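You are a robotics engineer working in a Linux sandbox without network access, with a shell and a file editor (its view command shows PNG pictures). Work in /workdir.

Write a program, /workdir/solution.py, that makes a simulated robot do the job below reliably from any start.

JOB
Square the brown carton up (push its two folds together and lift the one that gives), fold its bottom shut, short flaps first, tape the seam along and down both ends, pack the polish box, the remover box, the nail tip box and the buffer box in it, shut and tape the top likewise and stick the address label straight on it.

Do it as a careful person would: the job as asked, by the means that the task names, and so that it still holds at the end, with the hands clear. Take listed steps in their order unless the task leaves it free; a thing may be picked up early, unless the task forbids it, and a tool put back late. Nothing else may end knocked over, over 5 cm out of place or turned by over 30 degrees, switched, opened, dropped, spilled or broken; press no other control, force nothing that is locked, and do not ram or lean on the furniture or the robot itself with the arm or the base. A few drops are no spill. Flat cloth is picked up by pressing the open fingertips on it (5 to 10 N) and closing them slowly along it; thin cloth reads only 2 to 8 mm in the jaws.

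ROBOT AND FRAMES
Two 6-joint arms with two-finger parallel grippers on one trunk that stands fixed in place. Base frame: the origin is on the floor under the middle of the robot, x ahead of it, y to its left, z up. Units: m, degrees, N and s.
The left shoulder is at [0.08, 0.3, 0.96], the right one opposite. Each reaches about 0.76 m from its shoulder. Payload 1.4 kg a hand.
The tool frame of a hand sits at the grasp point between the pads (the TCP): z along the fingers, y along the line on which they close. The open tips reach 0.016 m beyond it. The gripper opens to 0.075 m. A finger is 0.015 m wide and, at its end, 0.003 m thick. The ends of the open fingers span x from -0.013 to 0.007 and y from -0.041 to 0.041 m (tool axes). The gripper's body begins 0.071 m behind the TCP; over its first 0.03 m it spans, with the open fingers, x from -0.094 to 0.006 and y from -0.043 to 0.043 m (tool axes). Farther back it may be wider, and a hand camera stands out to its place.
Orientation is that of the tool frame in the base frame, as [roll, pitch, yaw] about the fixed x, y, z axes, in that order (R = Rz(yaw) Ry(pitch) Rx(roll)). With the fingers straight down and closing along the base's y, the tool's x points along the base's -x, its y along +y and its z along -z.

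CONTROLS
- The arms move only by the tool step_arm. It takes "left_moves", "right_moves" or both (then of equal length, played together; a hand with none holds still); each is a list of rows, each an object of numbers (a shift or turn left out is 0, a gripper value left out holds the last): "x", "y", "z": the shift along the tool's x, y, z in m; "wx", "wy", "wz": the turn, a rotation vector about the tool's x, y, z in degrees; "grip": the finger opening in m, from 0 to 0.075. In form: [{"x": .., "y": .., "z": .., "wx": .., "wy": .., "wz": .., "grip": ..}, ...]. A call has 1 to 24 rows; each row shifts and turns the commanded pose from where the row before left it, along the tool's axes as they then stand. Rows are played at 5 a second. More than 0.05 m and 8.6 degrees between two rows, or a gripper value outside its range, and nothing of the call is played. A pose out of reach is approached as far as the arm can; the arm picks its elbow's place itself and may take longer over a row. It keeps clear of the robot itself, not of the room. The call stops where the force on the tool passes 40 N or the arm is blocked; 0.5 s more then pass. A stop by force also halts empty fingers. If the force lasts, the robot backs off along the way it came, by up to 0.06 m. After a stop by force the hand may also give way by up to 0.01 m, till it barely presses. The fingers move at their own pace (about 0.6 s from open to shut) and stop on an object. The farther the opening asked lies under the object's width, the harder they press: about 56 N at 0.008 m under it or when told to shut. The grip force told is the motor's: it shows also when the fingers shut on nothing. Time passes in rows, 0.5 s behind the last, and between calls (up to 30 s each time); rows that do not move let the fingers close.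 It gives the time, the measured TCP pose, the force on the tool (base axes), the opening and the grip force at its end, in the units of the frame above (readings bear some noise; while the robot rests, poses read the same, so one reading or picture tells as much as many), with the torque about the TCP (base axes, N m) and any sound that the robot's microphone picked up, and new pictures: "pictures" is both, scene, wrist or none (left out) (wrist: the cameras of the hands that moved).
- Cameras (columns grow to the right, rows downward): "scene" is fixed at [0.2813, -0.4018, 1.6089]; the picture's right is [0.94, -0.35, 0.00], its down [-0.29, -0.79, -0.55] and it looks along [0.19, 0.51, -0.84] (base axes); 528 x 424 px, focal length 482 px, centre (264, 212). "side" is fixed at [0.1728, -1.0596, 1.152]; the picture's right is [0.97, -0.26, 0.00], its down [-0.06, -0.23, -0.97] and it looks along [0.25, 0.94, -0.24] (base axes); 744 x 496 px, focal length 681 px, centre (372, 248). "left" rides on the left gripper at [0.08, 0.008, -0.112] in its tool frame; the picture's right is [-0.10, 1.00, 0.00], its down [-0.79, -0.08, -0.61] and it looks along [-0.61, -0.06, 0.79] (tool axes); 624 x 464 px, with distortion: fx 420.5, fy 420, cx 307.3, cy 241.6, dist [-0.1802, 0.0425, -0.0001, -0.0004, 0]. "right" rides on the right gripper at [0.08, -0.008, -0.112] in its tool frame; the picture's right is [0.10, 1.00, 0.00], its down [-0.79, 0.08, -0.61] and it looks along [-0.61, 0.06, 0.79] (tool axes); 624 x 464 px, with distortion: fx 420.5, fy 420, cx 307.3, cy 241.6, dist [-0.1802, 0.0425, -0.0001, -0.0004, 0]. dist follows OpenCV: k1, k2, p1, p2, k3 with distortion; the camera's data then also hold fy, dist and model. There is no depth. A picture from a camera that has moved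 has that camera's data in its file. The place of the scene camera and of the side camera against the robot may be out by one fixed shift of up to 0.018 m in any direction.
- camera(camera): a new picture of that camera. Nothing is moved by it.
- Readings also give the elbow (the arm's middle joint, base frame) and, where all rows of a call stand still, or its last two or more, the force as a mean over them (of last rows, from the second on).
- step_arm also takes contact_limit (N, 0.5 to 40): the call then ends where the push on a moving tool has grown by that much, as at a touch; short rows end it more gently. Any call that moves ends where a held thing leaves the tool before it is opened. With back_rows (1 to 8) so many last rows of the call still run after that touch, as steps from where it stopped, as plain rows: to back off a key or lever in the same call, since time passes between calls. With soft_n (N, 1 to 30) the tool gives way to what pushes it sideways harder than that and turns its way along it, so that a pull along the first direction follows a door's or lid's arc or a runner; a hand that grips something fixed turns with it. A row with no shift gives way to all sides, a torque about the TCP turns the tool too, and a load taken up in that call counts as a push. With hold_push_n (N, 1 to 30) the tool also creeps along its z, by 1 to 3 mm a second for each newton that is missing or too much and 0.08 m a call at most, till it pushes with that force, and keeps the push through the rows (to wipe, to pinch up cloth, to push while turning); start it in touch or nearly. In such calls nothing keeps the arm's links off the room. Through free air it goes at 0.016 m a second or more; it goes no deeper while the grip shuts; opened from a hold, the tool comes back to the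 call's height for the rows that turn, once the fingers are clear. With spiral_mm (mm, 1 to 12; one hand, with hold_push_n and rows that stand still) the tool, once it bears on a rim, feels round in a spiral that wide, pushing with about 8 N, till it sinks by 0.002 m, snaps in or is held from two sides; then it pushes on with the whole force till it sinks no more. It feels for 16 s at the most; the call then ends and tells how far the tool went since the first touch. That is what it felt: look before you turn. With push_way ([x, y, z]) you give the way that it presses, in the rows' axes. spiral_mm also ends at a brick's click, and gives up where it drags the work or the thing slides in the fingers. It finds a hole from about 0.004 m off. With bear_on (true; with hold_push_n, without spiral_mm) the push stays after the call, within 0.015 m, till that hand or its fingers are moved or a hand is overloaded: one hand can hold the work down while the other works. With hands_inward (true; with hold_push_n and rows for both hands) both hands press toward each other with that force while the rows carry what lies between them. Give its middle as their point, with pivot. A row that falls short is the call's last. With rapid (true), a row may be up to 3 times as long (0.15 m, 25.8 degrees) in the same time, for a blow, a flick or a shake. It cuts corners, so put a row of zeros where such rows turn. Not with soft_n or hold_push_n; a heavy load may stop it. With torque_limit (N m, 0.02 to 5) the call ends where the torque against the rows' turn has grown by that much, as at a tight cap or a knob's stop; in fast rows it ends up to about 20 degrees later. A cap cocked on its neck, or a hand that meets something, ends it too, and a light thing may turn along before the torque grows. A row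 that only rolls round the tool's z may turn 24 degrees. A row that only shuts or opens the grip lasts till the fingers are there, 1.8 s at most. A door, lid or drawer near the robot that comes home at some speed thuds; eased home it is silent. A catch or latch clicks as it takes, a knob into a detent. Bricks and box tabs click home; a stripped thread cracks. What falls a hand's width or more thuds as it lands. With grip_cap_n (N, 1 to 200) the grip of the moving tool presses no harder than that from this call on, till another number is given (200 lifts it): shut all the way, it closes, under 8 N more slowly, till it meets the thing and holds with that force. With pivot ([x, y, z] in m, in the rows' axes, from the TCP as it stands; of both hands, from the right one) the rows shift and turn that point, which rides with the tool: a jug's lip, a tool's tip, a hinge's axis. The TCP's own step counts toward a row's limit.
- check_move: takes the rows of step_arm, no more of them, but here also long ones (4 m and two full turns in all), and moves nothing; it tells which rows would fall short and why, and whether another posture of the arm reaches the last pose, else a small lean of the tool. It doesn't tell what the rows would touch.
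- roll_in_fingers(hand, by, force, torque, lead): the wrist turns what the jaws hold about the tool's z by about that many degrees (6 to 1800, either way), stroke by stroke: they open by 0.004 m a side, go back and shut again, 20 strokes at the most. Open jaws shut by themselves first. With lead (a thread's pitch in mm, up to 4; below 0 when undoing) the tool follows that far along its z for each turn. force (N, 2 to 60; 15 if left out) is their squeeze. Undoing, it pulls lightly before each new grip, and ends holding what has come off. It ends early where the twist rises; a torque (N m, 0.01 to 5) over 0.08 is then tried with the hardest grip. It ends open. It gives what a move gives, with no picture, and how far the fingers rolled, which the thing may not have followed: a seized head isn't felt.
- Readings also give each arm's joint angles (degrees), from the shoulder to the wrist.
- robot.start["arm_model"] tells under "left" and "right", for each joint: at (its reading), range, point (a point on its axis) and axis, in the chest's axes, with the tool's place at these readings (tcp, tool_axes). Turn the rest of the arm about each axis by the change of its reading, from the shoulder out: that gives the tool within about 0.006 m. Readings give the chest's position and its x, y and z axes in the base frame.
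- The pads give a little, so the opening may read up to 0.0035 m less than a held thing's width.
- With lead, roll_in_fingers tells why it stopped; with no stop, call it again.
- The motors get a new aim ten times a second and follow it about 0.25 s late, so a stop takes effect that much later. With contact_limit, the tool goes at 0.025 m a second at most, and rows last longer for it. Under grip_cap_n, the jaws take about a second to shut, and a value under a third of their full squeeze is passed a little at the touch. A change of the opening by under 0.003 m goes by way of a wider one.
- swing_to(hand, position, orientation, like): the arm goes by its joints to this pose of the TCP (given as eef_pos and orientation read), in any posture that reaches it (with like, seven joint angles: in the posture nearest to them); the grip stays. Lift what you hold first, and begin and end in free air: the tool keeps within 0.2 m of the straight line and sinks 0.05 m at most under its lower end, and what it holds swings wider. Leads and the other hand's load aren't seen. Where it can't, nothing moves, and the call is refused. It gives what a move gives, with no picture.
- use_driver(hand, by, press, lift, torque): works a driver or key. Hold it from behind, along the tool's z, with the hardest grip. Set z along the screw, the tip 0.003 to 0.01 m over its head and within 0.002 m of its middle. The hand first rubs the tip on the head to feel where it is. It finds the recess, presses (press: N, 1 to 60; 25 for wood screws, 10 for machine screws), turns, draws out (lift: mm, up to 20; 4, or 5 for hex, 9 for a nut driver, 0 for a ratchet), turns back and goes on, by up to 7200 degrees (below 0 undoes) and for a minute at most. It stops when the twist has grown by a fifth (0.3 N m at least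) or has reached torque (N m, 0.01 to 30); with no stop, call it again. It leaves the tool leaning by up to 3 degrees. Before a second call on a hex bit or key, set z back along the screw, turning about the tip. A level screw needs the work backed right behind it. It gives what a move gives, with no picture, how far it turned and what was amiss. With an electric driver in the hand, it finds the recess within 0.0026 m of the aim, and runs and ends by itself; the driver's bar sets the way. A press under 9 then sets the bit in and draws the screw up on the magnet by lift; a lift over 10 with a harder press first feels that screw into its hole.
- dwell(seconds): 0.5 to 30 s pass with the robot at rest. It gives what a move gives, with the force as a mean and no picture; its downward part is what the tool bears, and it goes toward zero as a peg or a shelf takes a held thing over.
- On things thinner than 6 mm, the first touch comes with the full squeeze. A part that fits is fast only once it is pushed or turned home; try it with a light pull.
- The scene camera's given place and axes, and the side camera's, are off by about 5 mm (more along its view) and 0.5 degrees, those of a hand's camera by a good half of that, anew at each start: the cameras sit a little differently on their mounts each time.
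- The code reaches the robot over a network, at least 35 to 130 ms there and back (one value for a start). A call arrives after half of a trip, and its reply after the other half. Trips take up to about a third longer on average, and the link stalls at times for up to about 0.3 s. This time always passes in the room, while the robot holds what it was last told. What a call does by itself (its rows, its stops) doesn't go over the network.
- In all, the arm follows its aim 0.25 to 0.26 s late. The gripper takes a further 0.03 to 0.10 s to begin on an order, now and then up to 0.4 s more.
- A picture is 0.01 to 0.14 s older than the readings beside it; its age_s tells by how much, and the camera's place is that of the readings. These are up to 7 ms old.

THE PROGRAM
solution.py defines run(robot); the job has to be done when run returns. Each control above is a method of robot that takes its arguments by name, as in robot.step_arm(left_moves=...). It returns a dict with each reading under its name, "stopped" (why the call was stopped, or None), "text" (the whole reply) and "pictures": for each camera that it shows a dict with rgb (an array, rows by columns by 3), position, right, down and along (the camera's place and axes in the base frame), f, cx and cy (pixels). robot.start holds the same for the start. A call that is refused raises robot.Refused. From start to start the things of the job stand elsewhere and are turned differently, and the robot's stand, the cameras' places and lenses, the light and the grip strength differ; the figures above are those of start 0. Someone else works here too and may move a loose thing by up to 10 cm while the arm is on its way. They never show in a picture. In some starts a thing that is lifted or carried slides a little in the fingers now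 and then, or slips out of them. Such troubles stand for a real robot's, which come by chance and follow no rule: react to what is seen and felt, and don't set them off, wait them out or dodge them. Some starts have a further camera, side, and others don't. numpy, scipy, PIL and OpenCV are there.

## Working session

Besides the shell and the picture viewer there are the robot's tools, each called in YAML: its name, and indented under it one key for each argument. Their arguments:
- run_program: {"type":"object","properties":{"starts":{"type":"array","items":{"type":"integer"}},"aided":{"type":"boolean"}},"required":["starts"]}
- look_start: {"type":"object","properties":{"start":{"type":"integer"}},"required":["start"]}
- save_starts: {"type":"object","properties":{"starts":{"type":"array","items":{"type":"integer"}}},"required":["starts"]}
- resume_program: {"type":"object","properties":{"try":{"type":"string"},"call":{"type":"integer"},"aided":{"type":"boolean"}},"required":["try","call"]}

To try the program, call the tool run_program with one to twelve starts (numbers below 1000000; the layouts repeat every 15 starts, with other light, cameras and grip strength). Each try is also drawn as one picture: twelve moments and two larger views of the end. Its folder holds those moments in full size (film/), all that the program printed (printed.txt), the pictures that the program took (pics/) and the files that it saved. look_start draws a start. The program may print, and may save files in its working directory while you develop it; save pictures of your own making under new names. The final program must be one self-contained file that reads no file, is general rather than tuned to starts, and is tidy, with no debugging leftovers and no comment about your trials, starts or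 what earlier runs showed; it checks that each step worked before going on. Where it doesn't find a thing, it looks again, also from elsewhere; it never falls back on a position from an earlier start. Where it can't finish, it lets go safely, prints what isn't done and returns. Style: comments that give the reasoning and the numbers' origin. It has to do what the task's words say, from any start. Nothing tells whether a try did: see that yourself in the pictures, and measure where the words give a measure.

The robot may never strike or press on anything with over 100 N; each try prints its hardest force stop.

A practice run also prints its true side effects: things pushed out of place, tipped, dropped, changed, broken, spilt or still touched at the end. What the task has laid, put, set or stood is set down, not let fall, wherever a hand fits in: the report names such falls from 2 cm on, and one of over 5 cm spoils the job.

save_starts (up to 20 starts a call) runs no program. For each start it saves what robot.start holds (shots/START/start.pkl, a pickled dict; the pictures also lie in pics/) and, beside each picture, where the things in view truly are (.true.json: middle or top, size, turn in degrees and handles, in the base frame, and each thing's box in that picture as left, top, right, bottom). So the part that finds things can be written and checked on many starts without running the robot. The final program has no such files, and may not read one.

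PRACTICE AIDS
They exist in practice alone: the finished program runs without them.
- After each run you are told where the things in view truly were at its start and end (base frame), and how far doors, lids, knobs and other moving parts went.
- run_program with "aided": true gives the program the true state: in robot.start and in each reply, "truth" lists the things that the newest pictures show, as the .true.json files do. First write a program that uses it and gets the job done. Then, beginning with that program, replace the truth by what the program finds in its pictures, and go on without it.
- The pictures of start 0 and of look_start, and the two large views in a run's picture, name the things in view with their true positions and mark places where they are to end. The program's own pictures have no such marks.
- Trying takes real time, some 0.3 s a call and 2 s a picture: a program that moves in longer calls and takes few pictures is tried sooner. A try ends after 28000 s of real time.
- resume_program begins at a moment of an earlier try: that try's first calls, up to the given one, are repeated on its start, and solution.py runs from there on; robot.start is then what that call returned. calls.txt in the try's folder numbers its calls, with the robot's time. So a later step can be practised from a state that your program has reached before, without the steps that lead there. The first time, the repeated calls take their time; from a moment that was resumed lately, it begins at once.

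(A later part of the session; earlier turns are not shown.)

```bash
cd /workdir; cat src/e_square.py
```

```text
# ---------------------------------------------------------------------------------------------
# The job.
# ---------------------------------------------------------------------------------------------

# The tape's line from left to right: the left wall, the two halves of the seam and the right wall.
# Each stretch is rolled toward the carton's edge, where it does no harm if the roller slips over.
STRETCHES = ((END + 0.05, END + 0.005), (-0.005, END - 0.002), (-0.003, 0.003 - END), (-END - 0.054, -END - 0.007))
# The gun's (preferred, least, most) tilt at their ends: beyond these it touches the carton or the left hand.
TILTS = (((8, -10, 14), (14, -10, 20)), ((30, 10, 55), (35, 10, 55)),
         ((45, 38, 60), (45, 38, 60)), ((56, 48, 70), (56, 48, 70)))
OFF_TAPE, ON_TAPE = -0.06, -0.018  # where, across the seam, the left hand holds the carton down
CLAMPS = (-45, -75, -25), (32, 15, 38), (32, 15, 38), (0.5, -1, 1)  # the ranges of how in clamping
PINS = (80, -10, 140), (50, 35, 100)  # the ranges of way in pinning
LONG_FLAP = {"left": FAR, "right": NEAR}  # which hand folds which


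def lying(wall, angle):
    """The lying carton whose lowest wall has its middle at that pose."""
    return Carton(*apply(wall, (0, -WIDTH / 2 * cos(angle), 0))[:2], yaw_of(wall), angle, lying=True)


def on_folds(wall, angle, how, force=0.0, out=0.0, up=(0.0, 0.0)):
    """Shut fingers with one corner of their tips on the lying carton's folds, between its two layers.

    how is their place along the folds, then both hands' outward leans, then their dips.
    """
    along, leans, dips = how[0], how[1:3], how[3:]
    places = (vec(along, LENGTH / 2 + CARD * sin(angle) + out, CARD),
              vec(along, -LENGTH / 2 - WIDTH * cos(angle) - out, CARD + WIDTH * sin(angle)))
    ways = (vec(0, -max(cos(angle), 0.4), 0), vec(0, max(cos(angle), 0.4), -sin(angle)))
    stance = {}
    for i, (hand, s) in enumerate(SIDE.items()):
        axes = leaning(s * leans[i], dips[i]) @ turn(UP, -8 * s)
        T = wall @ tip_pose(places[i] + up[i] * UP, axes, APEX - 0.002 * s * Y)
        stance[hand] = pushing(hand, T, force * wall[:3, :3] @ ways[i])
    return stance


def spread_for(carton):
    """The fingers' opening to clamp it with: wide to keep it square, until its shut bottom does that."""
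    return 0.075 if carton.values[4:].max() < 60 else 0.03


def tipping(carton, spot, angle, up=0.0):
    """The pose of the carton's middle when it is tipped by an angle over a spot."""
    before, after = (state.frame[2, 3] - TABLE for state in (carton, carton.tipped()))
    return spot @ pose((before * cos(angle) + after * sin(angle) + up) * UP, turn(Y, angle))


def clamping(carton, spot, angle, how, force=0.0, out=0.0, up=0.0):
    """Both open hands with their tips on the end walls of a carton that is tipped by an angle over a spot.

    how is the hands' first roll about the line between them, their dips, and how high they hold the lying
    carton as a share of what its walls allow: held high, it keeps their cameras above the things beside it.
    """
    roll, *dips, high = how
    middle, half = tipping(carton, spot, angle, up), spread_for(carton) / 2
    across, along = high * (WIDTH / 2 * sin(carton.corner) - 0.018 + half * sin(roll)), 0.036 - half * cos(roll)
    above = vec(-along, 0, across) if carton.lying else vec(-across, 0, along)
    stance = {}
    for (hand, s), dip in zip(SIDE.items(), dips):
        T = middle @ tip_pose(above + s * (END + out) * Y, turn(Y, how[0]) @ hand_axes(-90 * s, dip), HEEL)
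        stance[hand] = pushing(hand, T, -s * force * spot[:3, 1], HEEL)
    return stance


def by_short_flaps(carton, dip, up=0.0):
    """Both hands with a short flap between their fingers."""
    return {hand: carton.flap(side) @ tip_pose((CARD / 2, 0, 0.045 + up), hand_axes(-90 * SIDE[hand], dip))
            for hand, side in zip(SIDE, (LEFT, RIGHT))}


def by_long_flap(carton, hand, angle, dip, back=0.0):
    """A hand with the end of its long flap between the fingers, which lie in the flap's plane.

    The wrist is then bent about as far as it goes, so a hand that draws back turns with its arm.
    """
    T = carton.flap(LONG_FLAP[hand], angle) @ tip_pose((CARD / 2, 0.081, 0.039), hand_axes(-90, dip))
    return {hand: tip_pose(apply(T, TIP - back * UP), turn(UP, 160 * back * SIDE[hand]) @ T[:3, :3])}


def rolling(carton, hold, along, tilt, force=0.0, off=0.0, aside=0.0, ahead=0.0):
    """The right hand with the gun's roller on the tape's line, its handle tilted to the right.

    along counts from the middle of the seam to the left, and on down the end walls.
    """
    rim, s = carton.rim, math.copysign(1, along)
    outward = turn(X, -s * 90 * ramp(abs(along), END - 0.001, END + 0.001)) @ UP
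    place = vec(aside, s * min(abs(along), END), CARD - max(0.0, abs(along) - END)) + ahead * np.cross(outward, X)
    axes = np.column_stack([(0, sin(tilt), -cos(tilt)), (0, cos(tilt), sin(tilt)), X])
    T = rim @ tip_pose(place + (ROLLER_RADIUS + off) * outward, axes, ROLLER) @ hold
    return {"right": pushing("right", T, -force * rim[:3, :3] @ outward, apply(inv(hold), ROLLER))}


def steadying(carton, x, y, heading, dip, force=0.0, off=0.0):
    """The left hand's shut fingers on top of the carton."""
    T = carton.rim @ tip_pose((x, y, CARD + off), hand_axes(heading, dip), APEX)
    return {"left": pushing("left", T, -force * UP, APEX)}


def gun_hold(angle):
    """The hand's pose in the gun's frame, with the fingers at an angle to its handle."""
    return pose(GRASP, hand_axes(0, angle))


def label_hold(heading, dip, roll):
    """The hand's pose in the label's frame, with one finger above its free end and one below."""
    return tip_pose((-0.029 - 0.007 * abs(sin(heading)), -0.012 * sin(heading), 0), hand_axes(heading, dip, roll))


def drawing_off(label, hand, heading, roll, dip):
    """A hand before the label on its feeder, at it, and with it drawn off."""
    return [{hand: label @ pose(shift) @ label_hold(heading, dip, roll)}
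            for shift in (-0.03 * turn(UP, heading) @ X - 0.01 * X, (0, 0, 0), (-0.04, 0, 0.03))]


def offering(carton, hand, heading, roll, yaw, off=0.0):
    """The label's place on the carton, at a yaw to it, and the hand with the label's far edge down on it.

    The place is so near an edge that the thick part of the lower finger stays beside the carton.
    """
    x, y, _ = (BROAD - 0.014, END - 0.019, 0) - np.abs(turn(UP, yaw) @ LABEL[0])
    place = carton.rim @ level(math.copysign(x, -0.85 - cos(yaw + heading)), -y * sin(yaw + heading), yaw, CARD)
    tilt = turn(turn(UP, heading) @ Y, 7 + 4 * abs(sin(heading)))
    held = pose((0, 0, off - (LABEL @ tilt.T)[:, 2].min()), tilt)
    return place, {hand: place @ held @ label_hold(heading, 0, roll)}


def dabbing(hand, place, x, y, heading, dip, force=0.0, off=0.0):
    """A hand's fingers on a point of the label that lies at a place; the heading counts toward the other arm."""
    T = tip_pose(apply(place, (x, y, off)), hand_axes(-SIDE[hand] * heading, dip), APEX)
    return {hand: pushing(hand, T, -force * UP, APEX)}


def pin_point(heading):
    """Where to pin down a label that the other hand holds with that heading: beyond its middle."""
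    return 0.028 * cos(heading) + 0.004, 0.016 * sin(heading)


def pinning(down, place, heading, *way):
    """One hand pins the label down, while the other, in the stance down, draws out from under it."""
    (hand, T), = down.items()
    return [dabbing(OTHER[hand], place, *pin_point(heading), *way) | {hand: T @ pose(-out * UP)} for out in (0, 0.04)]


def on_ends(spot, how, force=0.0, out=0.0, up=0.0):
    """Shut fingers on the middles of the shut carton's end walls; how is both hands' leans, then their dips."""
    return {hand: pushing(hand, spot @ tip_pose((0, s * (END + 0.003 + out), 0.06 + up), leaning(s * lean, dip), APEX),
                          -s * force * spot[:3, 1], APEX) for (hand, s), lean, dip in zip(SIDE.items(), how[:2], how[2:])}


def box_hold(size, behind, dip):
    """A hand's pose in a box's frame, with the fingertips 0.015 down its sides."""
    return tip_pose((-behind, 0, size[2] / 2 - 0.015), hand_axes(0, dip))


def way_in(carton, sizes, name):
    """A box's poses from over the flaps down to its place.

    The gripper only fits into the carton crosswise, off the ends, and so near the near wall that its
    camera stays outside. So the boxes make two stacks, the two tall ones below.
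    """
    heights, index = [size[2] for size in sizes.values()], list(sizes).index(name)
    z = 2 * CARD + 0.001 + heights[index] / 2 + (heights[3 - index] if index > 1 else 0)
    y = 0.037 if index in (0, 3) else -0.037
    over = CARD + HEIGHT + FLAP + heights[index] / 2
    return [carton.spot @ pose(place, turn(Y, tilt)) for place, tilt in (
        ((0, y, over + 0.022), -12), ((0, y, over - 0.01), -6), ((-0.014, y, over - 0.045), 0), ((-0.014, y, z), 0))]


class Job(Bench):

    def approach(self, plan, grip=None):
        """Travel to the stance that plan() gives first; plan anew if the carton was moved meanwhile."""
        for _ in range(4):
            stance, *chosen = plan()
            self.travel(stance, grip)
            before = self.carton
            match = self.fit_carton(self.eyes.views("scene", *(hand for hand in stance if hand not in self.arms.load)))
            close, self.carton = self.carton, before  # it was seen better from farther off
            if match > 0.7 and distance(before.spot, close.spot) < 0.007:
                return chosen
            self.see_carton()
            for hand in SIDE.keys() - stance.keys():
                self.park(hand)
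            if distance(before.spot, self.carton.spot) < 0.004:
                self.travel(stance, grip)
                return chosen
        raise Trouble("the carton does not keep still")

    def persist(self, step, **unsure):
        """Do a step; after a mishap, draw back, see how the carton stands and do it anew."""
        for _ in range(2):
            try:
                return step()
            except Trouble:
                self.back_off()
            self.see_carton(**unsure)
        return step()

    # ----- squaring up

    def square_up(self):
        """Push the folds together while the right one, which gives, is lifted; then set the creases."""
        arms = self.arms
        for attempt, higher in enumerate((0, 0.0015, -0.001, 0.003, 0, -0.002, 0.001, -0.003, 0.002)):
            try:
                for _ in range(3):
                    if not self.make_room():
                        break
                self.open_folds(higher, min(6 + 1.5 * attempt, 9))
            except Trouble:
                arms.move({hand: shifted(arms.at(hand), 0.005 * s * Y + 0.05 * UP) for hand, s in SIDE.items()})
            self.see_carton(corner=30)
            if self.carton.corner > 150:  # its creases stop at 135; flat either way, it has the same outline
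                self.carton = Carton(*self.carton.values[:3], 2, lying=True)
            if self.carton.corner > 55:
                return
        raise Trouble("the carton does not stay open")

    def lowest_wall(self):
        corner = self.carton.corner if self.carton.corner > 5 else 2.0  # flat, its layers gape by 2 degrees
        return self.carton.spot @ pose((0, WIDTH / 2 * cos(corner), 0)), corner

    def opened_spot(self):
        """Where to slide the carton as it rises: there it can be bent on, and then be turned over."""
        blocks, (x, y, yaw) = self.blocks(), self.work_spot()

        def cost(*place):
            wall = level(*place)
            return self.crowding(lying(wall, 135)) + self.crowding(lying(wall, 70)) + self.strain(
                [on_folds(wall, 95, (0, 14, 14, 70, 70)), clamping(lying(wall, 90), wall, 0, (-50, 36, 36, 1))], blocks)

        return level(*search(cost, (x + 0.02, x - 0.08, x + 0.08), (y - 0.05, y - 0.18, y + 0.03), (yaw, yaw - 15, yaw + 15)))

    def plan_opening(self, freedom):
        """Where within so many m to begin opening the carton, where to end, how to hold it, and the cost."""
        (start, _), blocks, end = self.lowest_wall(), self.blocks(), self.opened_spot()
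        crowded = self.crowding(lying(start, 2))

        def cost(x, y, yaw, *how):
            wall = start @ level(x, y, yaw, 0)
            stances = [on_folds(wall, 2, how, out=0.008), on_folds(end, 95, how)]
            return (self.strain(stances, blocks) + lack(min(apply(T, APEX)[0] for T in stances[0].values()) - self.edge, 0.03)
                    + max(0.0, self.crowding(lying(wall, 2)) - crowded))

        best = search(cost, *[(0, -k * freedom, k * freedom) for k in (1, 0.5, 200)],
                      (0, -0.03, 0.03), (14, 11, 15), (14, 11, 15), (84, 58, 88), (84, 58, 88))
        return start @ level(*best[:3], 0), end, best[3:], cost(*best)

    def make_room(self):
        """Where things are in the way of opening it, slide the flat carton aside between upright fingers.

        Tells whether it did.
        """
        goal, _, _, cost = self.plan_opening(0.1)
        if self.carton.corner > 5 or self.plan_opening(0.0)[-1] < cost + 0.5:
            return False

        def plan():
            start, blocks = self.lowest_wall()[0], self.blocks("gun board", "green board")
            how = search(lambda *how: self.strain([on_folds(wall, 2, how, out=0.007) for wall in (start, goal)], blocks),
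                         (0, -0.035, 0.035), (0, -14, 5), (0, -14, 5), (84, 55, 88), (84, 55, 88))
            return on_folds(start, 2, how, out=0.008, up=(0.09, 0.09)), start, how

        start, how = self.approach(plan, both(0.0))
        low = (-0.002, -0.005)
        self.arms.move(on_folds(start, 2, how, out=0.008, up=(0.015, 0.01)), speed=0.1)
        self.arms.move(on_folds(start, 2, how, out=0.008, up=low), on_folds(start, 2, how, 4, up=low),
                       on_folds(goal, 2, how, 4, up=low), on_folds(goal, 2, how, out=0.006),
                       on_folds(goal, 2, how, out=0.006, up=(0.03, 0.03)), speed=0.04)
        self.carton = lying(goal, 2)
        self.see_carton()
        return True

    def open_folds(self, higher, effort):
        """The flat walls have a lever of only 3 mm, and only if both pushes act between the two layers.

        So the fingers' heights are measured from where they feel the table.
        """
        arms = self.arms

        def plan():
            wall, end, how, _ = self.plan_opening(0.0)
            return on_folds(wall, self.lowest_wall()[1], how, out=0.008, up=(0.09, 0.09)), wall, end, how

        wall, end, how = self.approach(plan, both(0.0))
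        corner, wanted, above = self.lowest_wall()[1], vec(0, 0), vec(0.015, 0.01)

        def heights():
            """Of the fingertips above their folds."""
            return vec(*[(apply(arms.at(hand), APEX) - apply(T, APEX))[2] for hand, T in on_folds(wall, corner, how).items()])

        arms.move(on_folds(wall, corner, how, out=0.008, up=above), speed=0.1, rest=2)
        arms.settle(on_folds(wall, corner, how, out=0.008, up=above))
        if corner == 2:
            table, lag = 0.0007 - vec(CARD, CARD + WIDTH * sin(2)), np.clip(heights() - above, 0, 0.006)
            arms.move(on_folds(wall, 2, how, out=0.008, up=table - 0.0045 - lag), speed=0.03, rest=1)
            felt = heights() - table
            wanted = np.clip(felt - (BOARD - TABLE) * (felt > 0.003), -0.004, 0.003) + (0, 0.001 + higher)  # it may be a board
        up = wanted - 0.001  # the tips rise a little as they take up the push
        for _ in range(3):
            arms.move(*[on_folds(wall, corner, how, out=out, up=up) for out in (0.008, -0.004)],
                      on_folds(wall, corner, how, 7, up=up), speed=0.03, rest=1)
            if not 0.0013 < np.abs(heights() - wanted).max() < 0.006:
                break
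            up = up - 0.8 * (heights() - wanted)

        def too_wide(angle):
            """By how much the fingers are farther apart than the folds would be at that angle."""
            return (np.linalg.norm(apply(arms.at("left"), APEX) - apply(arms.at("right"), APEX))
                    - math.sqrt(LENGTH ** 2 + WIDTH ** 2 + 2 * LENGTH * WIDTH * cos(max(angle, corner))))

        def rise(*angles):
            """effort is the force that bends the creases with the walls upright; it grows as the lever shrinks."""
            arms.move(*[on_folds(wall, a, how, min(effort / sin(a), 16 + 2 * effort), up=up + (0.008 * ramp(a, 50, 70), 0))
                        for a in np.maximum(angles, corner)], rest=2)
            return too_wide(angles[-1])

        if too_wide(2) < -0.02 or rise(2, 3, 4, 5, 6, 7, 8) < -0.05:
            raise Trouble("a finger slid over its fold")
        if abs(rise(9, 10, 11, 12, 13.5, 15, 17, 20, 23, 26, 30, 35, 40)) > 0.012 or rise(50, 60, 70) > 0.03:
            arms.move(on_folds(wall, 6, how, 3, up=up))
            raise Trouble("the fold did not give")
        wall = shifted(wall, min(0.0, end[1, 3] - wall[1, 3]) * Y)  # first away from the green board's edge
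        rise(70)
        wall = end
        effort += np.clip(rise(70, 80, 90) / 0.006 + 0.7, 0, 5)  # the two arms give 0.006 m per N
        rise(97)

        # The creases spring back by some 50 degrees, so they are bent on to their stop at 135.
        # The right finger bears down meanwhile, for the table to hold the carton by friction.
        def over(angle, down, lift=0.0):
            T = on_folds(wall, angle, how, up=up + lift)["right"]
            return {"right": pushing("right", T, wall[:3, :3] @ (0, down / 4, -down))}

        arms.move(over(100, 1.4 * effort), {"left": on_folds(wall, 90, how, out=0.015, up=(0.05, 0))["left"]})
        self.carton = lying(wall, 97)
        self.park("left")
        arms.move(*[over(a, 1.1 * effort) for a in range(107, 136, 7)], over(136, 10), rest=12)
        arms.move(*[over(a, 1) for a in range(135, 89, -9)], over(90, 0, 0.05))
        self.carton = lying(wall, 84)

    # ----- turning over

    def turn_over(self, **unsure):
        """Turn the carton a quarter turn away from the robot, and see that it did turn."""
        for attempt in range(5):
            old = self.carton
            try:
                self.carry(self.plan_tipping, 90, 9 + 2 * attempt)
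            except Trouble:
                self.back_off()
            here = old.at(self.carton.spot)
            self.carton = here.tipped()
            self.see_carton(or_else=[here], **unsure)
            if self.carton.lying != old.lying:
                return
        raise Trouble("the carton does not turn over")

    def plan_tipping(self):
        """Where to set the carton down after a quarter turn, and how to hold it."""
        blocks, carton, new, (x, y, yaw) = self.blocks(), self.carton, self.carton.tipped(), self.work_spot()
        points = apply(inv(tipping(carton, carton.spot, 0)), carton.points())

        def cost(x, y, yaw, *how):
            spot = level(x, y, yaw)
            later = self.strain([clamping(new, spot, 0, (-45, 35, 35, 0.8))], blocks) if new.lying else 0.0  # it is turned again
            swept = np.vstack([apply(tipping(carton, blend(carton.spot, spot, a / 90), a, 0.015), points) for a in (25, 45, 65)])
            return later + lack(blocks.gap(balls_of(swept)), 0.012) + self.crowding(new.at(spot), 0.07) + self.strain(
                [clamping(carton, blend(carton.spot, spot, angle / 90), angle, how, out=out)
                 for angle, out in ((0, 0.025), (0, 0), (50, 0), (90, 0), (90, 0.02))], blocks, None, spread_for(carton))

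        best = search(cost, (x + 0.02 * new.lying, x - 0.12, x + 0.08), (y, y - 0.15, y + 0.05), (yaw, yaw - 20, yaw + 20), *CLAMPS)
        return level(*best[:3]), best[3:]

    def carry(self, plan_way, angle, squeeze):
        """Lift the carton between all four fingertips, which keeps it square, roll it by an angle and set it down.

        plan_way() gives the spot for that and how to hold it.
        """
        def plan():
            spot, how = plan_way()
            wide = 0.012 + 0.07 * abs(cos(self.carton.corner))
            return clamping(self.carton, self.carton.spot, 0, how, out=wide + 0.015, up=0.02), spot, how, wide

        spot, how, wide = self.approach(plan, both(spread_for(self.carton)))
        arms, old = self.arms, self.carton
        arms.move(*[clamping(old, old.spot, 0, how, *each) for each in ((0, wide), (0, 0), (squeeze, 0))], speed=0.04, rest=3)
        if abs(np.linalg.norm(apply(arms.at("left"), HEEL) - apply(arms.at("right"), HEEL)) - 2 * END + 0.005) > 0.013:
            raise Trouble("the carton is not between the fingers")
        self.carton = (old.tipped() if angle else old).at(spot)
        arms.move(*[clamping(old, blend(old.spot, spot, share), share * angle, how, squeeze, up=0.015)
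                    for share in np.linspace(0, 1, 19)], speed=0.1)
        arms.move(clamping(old, spot, angle, how, squeeze), speed=0.03, rest=2)
        arms.move(*[clamping(old, spot, angle, how, out=out) for out in (0, 0.02)], speed=0.04)

    def lift_to(self, spot):
        """Set the standing carton at a spot, unless it is there."""
        def plan():
            return spot, self.choose(lambda *how: [clamping(self.carton, each, 0, how, out=0.025) for each in (self.carton.spot, spot)],
                                     *CLAMPS, opening=spread_for(self.carton))

        if not self.stands_at(spot):
            self.carry(plan, 0, 9)
            self.see_carton(flaps=10)

    def stands_at(self, spot):
        return distance(spot, self.carton.spot) < 0.012 and abs(twist(spot, self.carton.spot)[2]) < 5

    def work_spot(self):
        """Where both hands reach the carton best: near the robot's middle, facing between the arms."""
        x, y = search(lambda x, y: self.crowding(Carton(x, y + 0.03, -10, 90)),
                      (max(self.edge + 0.14, 0.36), self.edge + 0.13, self.edge + 0.26), (0.0, -0.3, 0.0))
        return x, y, sum(atan(y - shoulder[1], x - shoulder[0]) for shoulder in SHOULDER.values()) / 2

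    def stand_bottom_up(self):
        self.turn_over(corner=15, flaps=5)

    def stand_upright(self):
        self.turn_over(flaps=5)
        self.turn_over(flaps=8)
```

```bash
cd /workdir; cat src/b_arms.py; sed -n '/^class Bench/,/def fit_carton/p' src/d_bench.py
```

```text
def pushing(hand, T, force, point=TIP, torque=0.0):
    """The aim beyond T with which the soft arm, held up at T, exerts a force there."""
    q = posture(hand, T)
    return chain(hand, q + give(hand, q, force, point, torque))[0] if np.any(force) else T


class Trouble(Exception):
    """A step did not work."""


class Slip(Trouble):
    """A hand lost what it held."""


class Arms:
    """Moves the hands. A stance is a dict of true tool poses by hand; a hand left out holds still."""

    def __init__(self, robot):
        SHOULDER.update(NOMINAL_SHOULDER)
        self.robot, self.reply = robot, robot.start
        self.offset = {hand: np.zeros(6) for hand in SIDE}  # true less read joint angles
        self.aim = {hand: self.read(hand) for hand in SIDE}  # rows count from the last aim
        self.lapsed = {}  # aims that a harmless stop has undone; the next move takes them up again
        self.rips = 0  # how often tape was heard coming off its roll
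        self.load = {}  # by hand: points round what it holds, their weight and where that acts

    def correct(self, hand, offset):
        shift = misplacement(hand, offset)
        self.offset[hand], self.aim[hand] = offset, shifted(self.aim[hand], shift)
        SHOULDER[hand] = NOMINAL_SHOULDER[hand] + shift

    def read(self, hand):
        axes = Rotation.from_euler("xyz", self.reply[hand + "_orientation"], degrees=True)
        return pose(self.reply[hand + "_eef_pos"] + SHOULDER[hand] - NOMINAL_SHOULDER[hand], axes.as_matrix())

    def joints(self, hand):
        return joints_for(hand, self.read(hand)) + self.offset[hand]

    def at(self, hand):
        return chain(hand, self.joints(hand))[0]

    def tip(self, hand, frame):
        return apply(inv(frame) @ self.at(hand), TIP)

    def opening(self, hand):
        return self.reply[hand + "_gripper_width"]

    def order(self, hand, T):
        """The aim, as the robot reads poses, that brings the tool truly to T or as near as it can.

        An aim beyond reach would be cut short unseen, and later rows would count from elsewhere.
        """
        q = posture(hand, T)
        if hand in self.load:
            _, weight, middle = self.load[hand]
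            q = q + give(hand, q, weight * UP, middle)
        return chain(hand, posture(hand, chain(hand, q - self.offset[hand])[0]))[0]

    def resting_aim(self, hand):
        """The aim with which a hand would rest where it now is. Up to 6 N, what it feels may be mere friction."""
        _, weight, middle = self.load.get(hand, (None, 0.0, TIP))
        force, torque = -np.array([self.reply[hand + "_ft_force"], self.reply[hand + "_wrist_torque"]])
        if np.linalg.norm(force - weight * UP) > 6:
            return pushing(hand, self.read(hand), force, (0, 0, 0), torque)
        return pushing(hand, self.read(hand), weight * UP, middle)

    def move(self, *stances, speed=0.06, rest=0, grip=None):
        """Go straight from stance to stance, set the openings in grip and rest for some rows."""
        last = {hand: (self.aim | self.lapsed)[hand] for stance in (*stances, grip or {}) for hand in stance}
        aims = []
        for stance in stances:
            goal = {**last, **{hand: self.order(hand, T) for hand, T in stance.items()}}
            aims += self.between(last, goal, speed)
            last = goal
        aims += [last] * rest
        while aims:
            aims = [self.lapsed | aim for aim in aims]
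            aims = self.between(self.aim, aims[0], 0.25) + aims[1:]
            aims = aims[self.play(aims[:24], grip or {}):]

    def settle(self, stance, sag=0.02):
        """A hand that rests far off its aim for no reason has lost count of that aim: count anew.

        sag is how far off a load may keep it.
        """
        for hand, T in stance.items():
            aim = self.resting_aim(hand)
            if distance(aim, self.aim[hand]) > (sag if hand in self.load else 0.006):
                self.aim[hand] = aim
                self.move({hand: T}, rest=1)

    @staticmethod
    def between(start, goal, speed):
        """One aim a row, at five rows a second and within a row's limits."""
        shift, angle = min(speed / 5, 0.049), min(2 + 30 * speed, 8.5)
        count = max(math.ceil(max(distance(start[hand], T) / shift,
                                  np.linalg.norm(twist(start[hand], T)) / angle, 1) - 1e-6)
                    for hand, T in goal.items())
        return [{hand: blend(start[hand], T, i / count) for hand, T in goal.items()}
                for i in range(1, count + 1)]

    def play(self, aims, grip):
        """Play one call's worth of aims; gives how many of them are done with."""
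        moves = {}
        for hand in aims[0]:
            rows = []
            for aim in aims:
                step = [*(inv(self.aim[hand]) @ aim[hand])[:3, 3], *twist(self.aim[hand], aim[hand])]
                rows.append({key: round(float(value), 6)
                             for key, value in zip(("x", "y", "z", "wx", "wy", "wz"), step)})
                self.aim[hand] = aim[hand]
            if hand in grip:
                rows[0]["grip"] = float(grip[hand])
            moves[hand + "_moves"] = rows
        return self.step(SIDE.keys() - grip.keys(), **moves) or len(aims)

    def step(self, holding, **call):
        """Call step_arm, in which the hands in holding keep their grip. Gives the row of a harmless stop."""
        aims, held = dict(self.aim), {hand: self.opening(hand) for hand in holding}
        self.reply = self.robot.step_arm(**call)
        why, text = self.reply["stopped"] or "", self.reply["text"]
        self.rips += len(re.findall(r"\brip\b", text))
        emptied = [hand for hand in held if "held thing left" in why and self.opening(hand) < held[hand] - 0.006]
        for hand in SIDE:
            if hand in emptied:
                self.load.pop(hand, None)
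            if why or hand + " hand out of reach" in text:  # its aim was reset, or stayed behind
                self.aim[hand] = self.resting_aim(hand)
            if self.reply[hand + "_joint angles"][3] < LOWEST[2] - 18:
                self.unlock_elbow(hand)
        # A flap that slides off an open finger counts as a lost thing, and an arm with much play
        # as blocked, though it keeps up with its aim.
        keeps_up = all(distance(aims[hand], self.read(hand)) < 0.07 for hand in SIDE if hand + " hand" in why)
        harmless = "held thing left" in why or "blocked;" in why and keeps_up
        self.lapsed = {hand: aims[hand] for hand in SIDE if harmless and hand not in emptied}
        if emptied or why and not harmless:
            raise (Slip if emptied else Trouble)(why)
        row = re.search(r"row (\d+)", why)
        return row and int(row.group(1))

    def unlock_elbow(self, hand):
        """An elbow that has come straight does not come back by rows."""
        q = posture(hand, self.read(hand))
        T = chain(hand, q)[0]
        self.reply = self.robot.swing_to(
            hand=hand, like=np.insert(q, 2, 0).tolist(),
            position=(T[:3, 3] - SHOULDER[hand] + NOMINAL_SHOULDER[hand]).tolist(),
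            orientation=Rotation.from_matrix(T[:3, :3]).as_euler("xyz", degrees=True).tolist())
        self.aim[hand] = T

    def shut(self, *hands, force=200):
        """Shut the fingers with at most that force; gives the opening that the first hand comes to."""
        lapsed = self.lapsed
        self.step((), grip_cap_n=force, **{hand + "_moves": [{"grip": 0.0}] * 4 for hand in hands})
        self.lapsed |= lapsed
        return self.opening(hands[0])
class Bench:
    def __init__(self, robot):
        self.arms = Arms(robot)
        self.eyes = Eyes(robot, self.arms)
        self.things = {"stand": STAND}  # cuboids to keep clear of, by name
        self.places = {}  # poses of the gun, the label and the boxes
        self.sizes = {name: size for name, (_, size) in BOXES.items()}  # of the boxes, as they lie
        self.taken_from = {}  # by hand: its pose when it took the box or the label that it holds
        self.hold = None  # the right hand's pose in the gun's frame
        self.carton = None
        self.edge = None  # x of the table's front edge

    # ----- planning

    def blocks(self, *but):
        return Blocks([part for name, parts in self.things.items() if name not in but for part in parts])

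    def shape(self, hand, q, opening):
        """Balls round the fingers with what they hold, and round the rest of the arm."""
        T = chain(hand, q)[0]
        *fingers, body = hand_parts(T, opening)
        if hand in self.arms.load:
            fingers.append(apply(T, self.arms.load[hand][0]))
        return balls_of(np.vstack(fingers)), np.vstack([balls_of(body), arm_balls(hand, q)])

    def strain(self, stances, blocks, carton=None, opening=0.0):
        """How near the worst stance comes to joint limits and collisions; fingers may touch the carton."""
        costs = []
        for stance in stances:
            cost, shapes = 0.0, []
            for hand, T in stance.items():
                q = joints_for(hand, T)
                fingers, arm = self.shape(hand, np.clip(q, LOWEST, HIGHEST), opening)
                shapes.append(np.vstack([fingers, arm]))
                # A wrist at its stop only tilts the hand a little, so it is allowed more.
                cost += sum(lack(room, 14) for room in np.minimum(q - LOWEST, HIGHEST - q) + (0, 0, 6, 4, 7, 4))
                cost += lack(blocks.gap(fingers), 0.01) + lack(blocks.gap(arm), 0.02)
                cost += lack((arm[:, 2] - arm[:, 3]).min() - TABLE, 0.02)
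                cost += lack(carton.gap(arm), 0.012) if carton else 0.0
            costs.append(cost + (lack(apart(*shapes), 0.04) if len(shapes) == 2 else 0.0))
        return max(costs)

    def choose(self, stances, *ranges, opening=0.0, carton=None):
        """The parameters, within ranges of (preferred, low, high), that make stances(...) easiest."""
        blocks, carton = self.blocks(), Blocks((carton or self.carton).parts())
        how = search(lambda *how: self.strain(stances(*how), blocks, carton, opening), *ranges)
        if self.strain(stances(*how), blocks, carton, opening) > 30:
            raise Trouble("the hands can't get at the work")
        return how

    def crowding(self, carton, overhang=0.03):
        """How near the carton comes to other things, and what it stands on to the table's edge."""
        overhang = 0.03 + FLAP if carton.lying else overhang * (min(carton.lower) > 60)  # none on open flaps
        points = carton.points()
        return (lack(self.blocks().gap(balls_of(points)), 0.018)
                + lack(points[:, 0].min() + overhang - self.edge, 0.035))

    def travel(self, goal, grip=None):
        """Take hands through free air; after a stop, once more by a new route and slowly."""
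        try:
            self.follow(self.route_to(goal), grip or {}, 0.24)
        except Slip:
            raise
        except Trouble:
            self.follow(self.route_to(goal), grip or {}, 0.08)
        self.arms.settle(goal)

    def follow(self, stances, grip, speed):
        """The fingers open or shut halfway, where they are farthest from everything."""
        half = len(stances) // 2 * any(abs(self.arms.opening(hand) - opening) > 0.002 for hand, opening in grip.items())
        self.arms.move(*stances[:half], speed=speed)
        self.arms.move(*stances[half:], speed=speed, rest=2, grip=grip)

    def route_to(self, goal):
        """Stances along the shortest clear one of some routes, each of them straight in the joints."""
        arms = self.arms
        blocks = Blocks(sum(self.things.values(), [cuboid(0.15, 2, -2, 2, 0, TABLE)])
                        + (self.carton.parts() if self.carton else []))

        def joints(hand, T, lift):
            return posture(hand, shifted(T, lift * UP))

        def route(rise, drop, by_park=False):
            stops = [[joints(hand, arms.at(hand), 0), joints(hand, arms.at(hand), rise), *[PARKED] * by_park,
                      joints(hand, T, drop), joints(hand, T, 0)] for hand, T in goal.items()]
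            stops = np.array(stops).transpose(1, 0, 2)
            return np.vstack([stops[:1]] + [np.linspace(a, b, math.ceil(np.abs(b - a).max() / 6) + 1)[1:]
                                            for a, b in zip(stops, stops[1:])])

        def risk(way):
            gaps = []
            for angles in way:
                q = {hand: arms.joints(hand) for hand in SIDE} | dict(zip(goal, angles))
                shapes = {hand: np.vstack(self.shape(hand, q[hand], arms.opening(hand))) for hand in SIDE}
                gaps.append([blocks.gap(shapes[hand]) for hand in goal] + [apart(*shapes.values())])
            gaps, steps = np.array(gaps), 0.004 * np.arange(len(way))[:, None]
            # Near its ends a route can be no clearer than they are.
            wanted = np.minimum(0.035, np.minimum(gaps[0] + steps, gaps[-1] + steps[::-1]))
            return np.maximum(wanted - gaps - 0.004, 0).max() + 0.0003 * len(way)

        lifts = (0.0, 0.06, 0.14, 0.24)
        way = min([route(rise, drop) for rise in lifts for drop in lifts] + [route(0.1, 0.1, True)], key=risk)
        return [{hand: chain(hand, q)[0] for hand, q in zip(goal, angles)} for angles in way[1:]]

    def park(self, *hands):
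        self.travel({hand: chain(hand, PARKED)[0] for hand in hands})

    def back_off(self):
        """After a mishap: empty hands let go of the card and draw back; a loaded one rises."""
        arms = self.arms
        arms.move({hand: arms.at(hand) for hand in SIDE}, rest=3,
                  grip={hand: min(arms.opening(hand) + 0.022, 0.075) for hand in SIDE
                        if hand not in arms.load and arms.opening(hand) > 0.0012})
        drawn = {hand: arms.at(hand) @ pose(-0.055 * UP * (hand not in arms.load)) for hand in SIDE}
        arms.move(drawn, {hand: shifted(T, 0.03 * UP) for hand, T in drawn.items()})

    def look_at(self, target, headings, dip=82, away=0.36, gaze=30, opening=0.075):
        """Aim the cameras of the hands named in headings at a point, and take their views.

        gaze is the line of sight's angle to the fingers; beyond 32 degrees they are in its way.
        """
        blocks, stance = self.blocks(), {hand: self.arms.at(hand) for hand in SIDE if hand not in headings}
        carton = Blocks(self.carton.parts())
        for hand, wish in headings.items():
            aside = 0.03 * SIDE[hand] * Y * (len(headings) - 1)  # two hands each keep to their side

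            def aimed(heading, pitch, roll, far):
                axes = hand_axes(heading, pitch, roll)
                return {hand: tip_pose(target + aside - far * axes @ (-sin(gaze), 0, cos(gaze)), axes, EYE)}

            def cost(*how):
                sight = balls_of(np.linspace(apply(aimed(*how)[hand], EYE), target, 6)[1:4], 0.03)
                return self.strain([stance | aimed(*how)], blocks, carton, 0.075) + lack(blocks.gap(sight), 0.05)

            stance |= aimed(*search(cost, (wish, wish - 40, wish + 40), (dip, dip - 40, dip + 30), (0, -30, 30),
                                    (away, away - 0.06, away + 0.1)))
        self.travel({hand: stance[hand] for hand in headings}, dict.fromkeys(headings, opening))
        return self.eyes.views(*headings)

    # ----- finding things

    def find_flat_carton(self):
        """Roughly, anywhere on the table: by the fixed cameras, else by the hands' from two places."""
        for swing in (None, 25, 50):
            if swing:
                self.travel({hand: chain(hand, PARKED + vec(swing, 0, 0, 0, 0, 0))[0] for hand in SIDE})
            views = self.eyes.views(*(SIDE if swing else self.eyes.fixed))
            spot = locate(views, "card", (HEIGHT + 2 * FLAP, LENGTH + WIDTH), (0.4, 0, TABLE), 0.4,
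                          range(-60, 61, 4))
            if spot is not None:
                self.carton = Carton(*spot[:2, 3], yaw_of(spot), 2, lying=True)
                return self.fit_carton(views)
        raise Trouble("the flat carton was not found")

    def find_wall(self, views):
        """The wall at the table's left end, by the line of shadow along its foot."""
        ys, depth = np.arange(0.4, 0.62, 0.004), 0.0
        grid = [[(x, y, TABLE) for x in np.arange(0.25, 0.85, 0.005)] for y in ys]
        for view in views:
            plain = view.clear * (view.value > 0.3) * (view.saturation < 0.2)
            bright = np.where(view.sample(plain, grid) > 0.99, view.sample(view.value, grid), np.nan)
            depth += np.nansum(np.clip(bright[:-8] + bright[8:] - 2 * bright[4:-4], -0.1, 0.1), axis=1)
        self.things["wall"] = [cuboid(-1, 2, ys[4 + depth.argmax()], 2, 0, 2)]

    def fit_carton(self, views, corner=0, flaps=0, shift=0.03):
```

View /workdir/runs/091_start208/film.png

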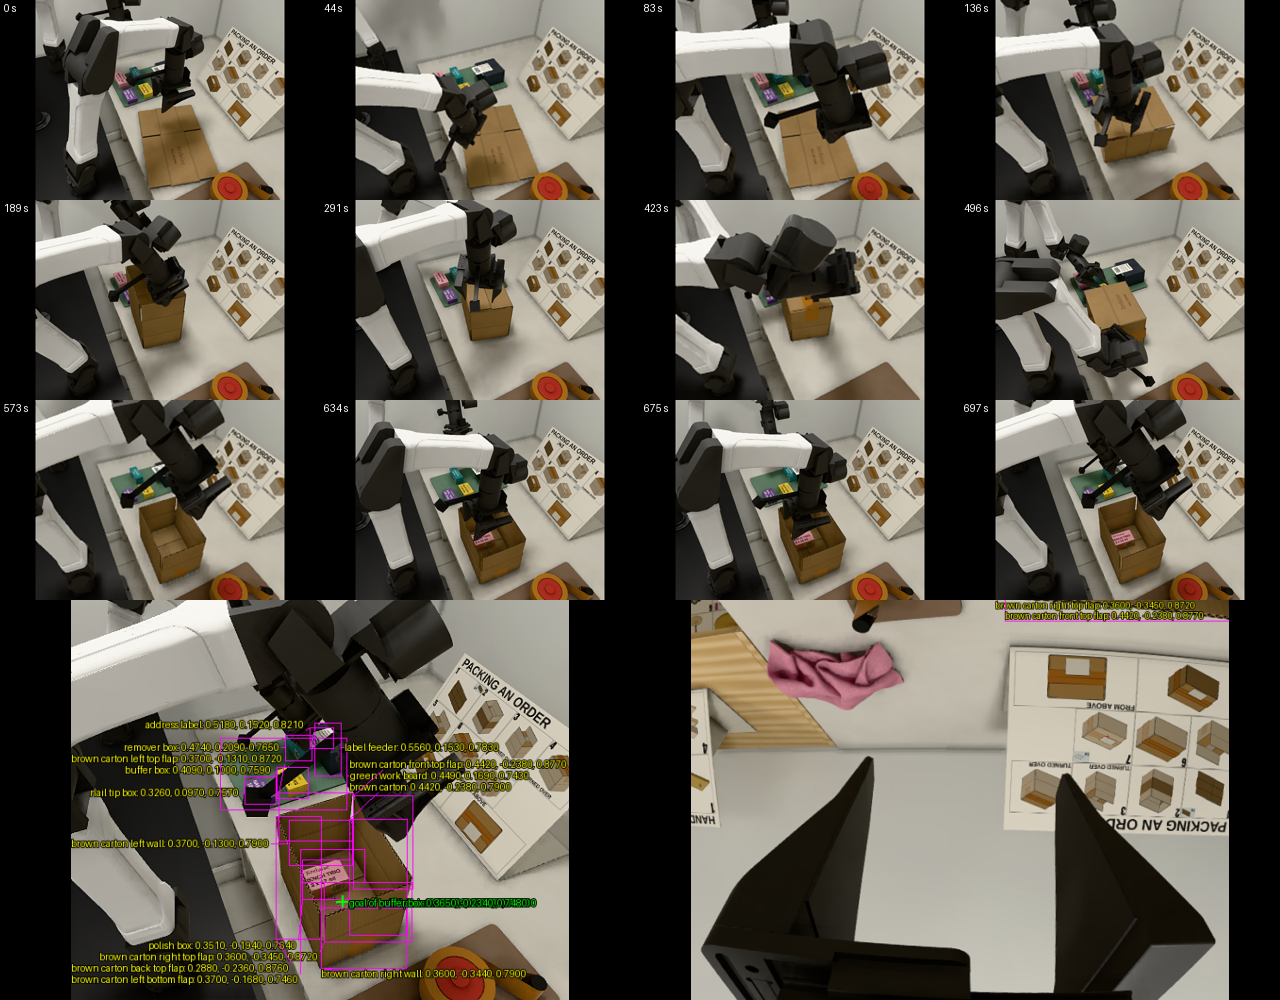

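```bash
cd /workdir; tail -4 runs/091_start208/calls.txt | cut -c1-900; grep -n "FEEDER\|\"feeder\"" src/*.py | cut -c1-220; sed -n '/^def hand_parts/,/^def /p' src/a_geometry.py; sed -n '/^def search/,/^def /p' src/a_geometry.py; sed -n '/^def lack/,/^def /p' src/a_geometry.py; cat dev/st.py; ls runs/091_start208/*.txt
```

```text
341 691.2 s step_arm
342 693.1 s step_arm
343 695.1 s step_arm
344 696.7 s step_arm
src/c_vision.py:246:FEEDER = cuboid(-0.021, 0.097, -0.06, 0.06, -0.075, 0.0)
src/d_bench.py:376:        lies = (flat, 0.0), ((flat[0], flat[2], flat[1]), 0.0), (flat, 0.027), (flat, np.ptp(FEEDER[:, 2]))
src/d_bench.py:393:            self.places["label"], self.things["feeder"] = label, [apply(label, FEEDER)]
src/i_label.py:6:        blocks, feeder = self.blocks("feeder"), Blocks(self.things["feeder"])
def hand_parts(T, opening):
    """The two fingers and the gripper's body, each as points whose hull it is."""
    fingers = [(FINGER_POINTS + Y * opening / 2) * (1, s, 1) for s in (1, -1)]
    return [apply(T, part) for part in fingers + [GRIPPER_BODY]]


def arm_balls(hand, q):
def search(cost, *ranges):
    """The cheapest parameters within ranges of (preferred, low, high).

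    Straying from the preferred values costs a little. It goes downhill from them, and where that
    ends dear, from the best of some random points and again and again from the best end.
    """
    wish, low, high = np.array(ranges, float).T
    span = np.maximum(high - low, 1e-9)
    if cost(*wish) < 0.01:
        return wish

    def price(x):
        return cost(*np.clip(wish + x * span, low, high)) + 0.5 * x @ x

    samples = (np.random.default_rng(0).uniform(low, high, (25 * len(wish), len(wish))) - wish) / span
    simplex = 0.2 * np.eye(len(wish) + 1, len(wish), -1)
    best = None
    for x in (0 * wish, *sorted(samples, key=price)[:3], None, None, None):
        x = best.x if x is None else x
        found = minimize(price, x, method="Nelder-Mead", options={
            "initial_simplex": x - np.copysign(simplex, x), "maxfev": 45 * len(wish), "xatol": 0.02, "fatol": 0.01})
        best = found if best is None or found.fun < best.fun else best
        if best.fun < 0.6:
            break
    return np.clip(wish + best.x * span, low, high)


# ---------------------------------------------------------------------------------------------
# The arms. Link lengths and joint ranges are those of robot.start["arm_model"].
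# ---------------------------------------------------------------------------------------------

SIDE = {"left": 1.0, "right": -1.0}
OTHER = {"left": "right", "right": "left"}
NOMINAL_SHOULDER = {hand: vec(0.06, 0.3 * s, 0.96) for hand, s in SIDE.items()}  # on the first joint's axis
SHOULDER = dict(NOMINAL_SHOULDER)  # as calibrated
UPPER_ARM, FOREARM, WRIST_LINK, FOREARM_KINK = 0.264, 0.2523, 0.074, 13.75
LEAST_STRETCH, FULL_STRETCH = 0.1025, 0.4996  # shoulder to wrist with the elbow at 171 and at 43 degrees
WRIST = vec(-0.044, 0.0, -0.1662)  # where the last two axes meet, in the tool frame
TIP = vec(0.0, 0.0, 0.016)  # the middle of the fingers' ends
APEX = vec(0.007, 0.0, 0.016)  # their corner on the camera's side
HEEL = vec(-0.008, 0.0, 0.016)  # their other corner
# The joints are kept just short of their stops, and the elbow 0.017 short of straight:
# any nearer, its friction reads as a large force, and it may snap over.
LOWEST, HIGHEST = vec(-146, -86, 43, -86.5, 3.5, -116), vec(171, 116, 171, 86.5, 176.5, 116)
STIFFNESS = vec(330, 330, 330, 14.3, 14.3, 11.5)  # N m per radian that a joint lags its aim
PARKED = vec(-10, -10, 85, 70, 90, 0)  # joints that put the hand high up beside the work

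# Cross-sections of a finger from tip to carriage: tool z, tool x of its sloping edge, thickness.
# Its other edge is straight, at tool x = 0.007.
FINGER = ((0.016, -0.008, 0.003), (-0.018, -0.036, 0.007), (-0.04, -0.057, 0.015),
          (-0.065, -0.094, 0.021), (-0.082, -0.094, 0.021))
FINGER_POINTS = np.array([(x, y, z) for z, edge, thick in FINGER
                          for x in (0.007, edge / 2, edge) for y in (0, thick)])
GRIPPER_BODY = cuboid(-0.094, 0.006, -0.043, 0.043, -0.101, -0.068)
# Balls round the gripper's motor, the camera's stalk and the camera.
HAND_BALLS = np.array([(-0.044, 0, -0.115, 0.034), (-0.044, 0, -0.14, 0.033), (-0.044, 0, -0.166, 0.035),
                       (0.01, 0, -0.13, 0.007), (0.035, 0, -0.129, 0.007), (0.06, 0, -0.127, 0.007),
                       (0.093, 0, -0.125, 0.018)])
# The robot's own platform and the pole behind it.
STAND = [cuboid(-0.2, 0.167, -0.48, 0.48, 0.81, 0.872), cuboid(-0.1, 0.0, -0.05, 0.05, 0.8, 2.0)]


def hand_axes(heading, dip, roll=0.0):
"""offline: job from a saved state, with an ideal robot"""
exec(open('/workdir/dev/ld.py').read())
import zlib,base64,time
class Fake:
    def __init__(s,job): s.job=job; s.rows=0
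    def step_arm(s,**k):
        a=s.job.arms; r=dict(a.reply,stopped=None,text="")
        for h in SIDE:
            if h+'_moves' in k:
                T=a.aim[h]; r[h+'_eef_pos']=T[:3,3]-SHOULDER[h]+NOMINAL_SHOULDER[h]; r[h+'_orientation']=Rotation.from_matrix(T[:3,:3]).as_euler('xyz',degrees=True)
                for row in k[h+'_moves']:
                    if 'grip' in row: r[h+'_gripper_width']=max(row['grip'],.0027)
        return r
def state(f):
    d,n,truth,w=pickle.loads(zlib.decompress(base64.b64decode(open(f).read().split('\n')[1])))
    job=Job.__new__(Job); job.__dict__.update(d); fake=Fake(job)
    for k,cls in (("arms",Arms),("eyes",Eyes)): o=cls.__new__(cls); o.__dict__.update(d[k]); o.robot=fake; setattr(job,k,o)
    job.eyes.arms=job.arms; job.carton=Carton(*d["carton"][0],lying=d["carton"][1]); job.truth=truth; SHOULDER.update(d.get('shoulder',NOMINAL_SHOULDER))
    return job
def explain(job,stance,opening=0.0,carton=None):
    out=[];shapes=[]
    for hand,T in stance.items():
        q=joints_for(hand,T); fingers,arm=job.shape(hand,np.clip(q,LOWEST,HIGHEST),opening); shapes.append(np.vstack([fingers,arm]))
        room=np.minimum(q-LOWEST,HIGHEST-q); t=['%s q%d=%.0f'%(hand[0],i,q[i]) for i in range(6) if room[i]<10]
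        for name,parts in list(job.things.items())+[('table',[cuboid(0,2,-2,2,0,TABLE)])]+([('carton',carton.parts())] if carton else []):
            B=Blocks(parts); f,a=B.gap(fingers),B.gap(arm)
            if f<.007 and name not in('table','carton'): t.append('%s fing-%s %.0f'%(hand[0],name,f*1000))
            if a<.014: t.append('%s arm%d-%s %.0f'%(hand[0],np.argmin([B.gap(b[None]) for b in arm]),name,a*1000))
        out+=t
    if len(shapes)==2 and apart(*shapes)<.03: out.append('apart %.0f'%(1000*apart(*shapes)))
    return '; '.join(out)
import json
def layout(n):
    """ideal job after the survey, from the true places"""
    job=state('/workdir/runs/065_start4/state_survey.txt'); T={}
    for f in glob.glob('/workdir/shots/%d/pics/*.true.json'%n)+glob.glob('/workdir/shots/%d/pics/*.true.json'%(n+15)):
        d=json.load(open(f)); T.update({t['name']:t for t in (d if isinstance(d,list) else d['things'])})
    T.update({'red tape gun':dict(centre=g[:2]+[0],yaw=g[2]) for k,g in json.load(open('/workdir/dev/guns.json')).items() if int(k)==n})
    for h in SIDE: job.arms.offset[h]*=0
    c=T['brown carton']; job.carton=lying(level(*c['centre'][:2],c['yaw']+90),2); job.things={'stand':STAND}; job.places={}
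    b=T['green work board']; board=level(*b['centre'][:2],b['yaw']+90); job.things['green board']=[apply(board,GREEN_BOARD)]
    for name,(x,y) in zip(BOXES,((-.125,.055),(-.042,.055),(-.125,-.068),(-.042,-.068))):
        job.places[name]=board@level(x,y,90,.006+BOXES[name][1][2]/2); job.things[name]=[apply(job.places[name],box_shape(BOXES[name][1]))]
    job.places['label']=board@pose(LABEL_ON_BOARD); job.things['feeder']=[apply(job.places['label'],FEEDER)]
    g=T['red tape gun']; gun=level(*g['centre'][:2],g['yaw'],BOARD+GUN_HALF)@pose((-.094,-.017,0))
    job.seek=lambda *a:gun; job.find_gun(gun[:3,3],0); del job.seek
    job.edge=job.things["gun board"][0][:,0].mean()-.2
    job.things["leaflet"]=[apply(pose((job.edge+.385,job.carton.spot[1,3],TABLE),turn(Y,15)),cuboid(0,.1,-.28,.22,-.05,.28))]
    return job
import os
def surveyed(n):
    job=state(max(glob.glob('/workdir/runs/*_start%d/state_survey.txt'%n),key=os.path.getmtime)); SHOULDER.update(NOMINAL_SHOULDER)
    for h in SIDE: job.arms.offset[h]*=0
    job.sizes={n:z for n,(_,z) in BOXES.items()}; job.taken_from={}; job.arms.rips=0; job.arms.lapsed={}; job.things['wall']=[cuboid(-1,2,[.535,.443,.453,.448,.497,.455,.445,.453,.497,.445,.55,.438,.443,.441,.548][n%15],2,0,2)]
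    job.things["leaflet"]=[apply(pose((job.edge+.385,job.carton.spot[1,3],TABLE),turn(Y,15)),cuboid(0,.1,-.28,.22,-.05,.28))]
    return job
runs/091_start208/calls.txt
runs/091_start208/log.txt
runs/091_start208/printed.txt
runs/091_start208/state_shut_flaps.txt
runs/091_start208/state_square_up.txt
runs/091_start208/state_stand_bottom_up.txt
runs/091_start208/state_stand_upright.txt
runs/091_start208/state_survey.txt
runs/091_start208/state_tape_seam.txt
```

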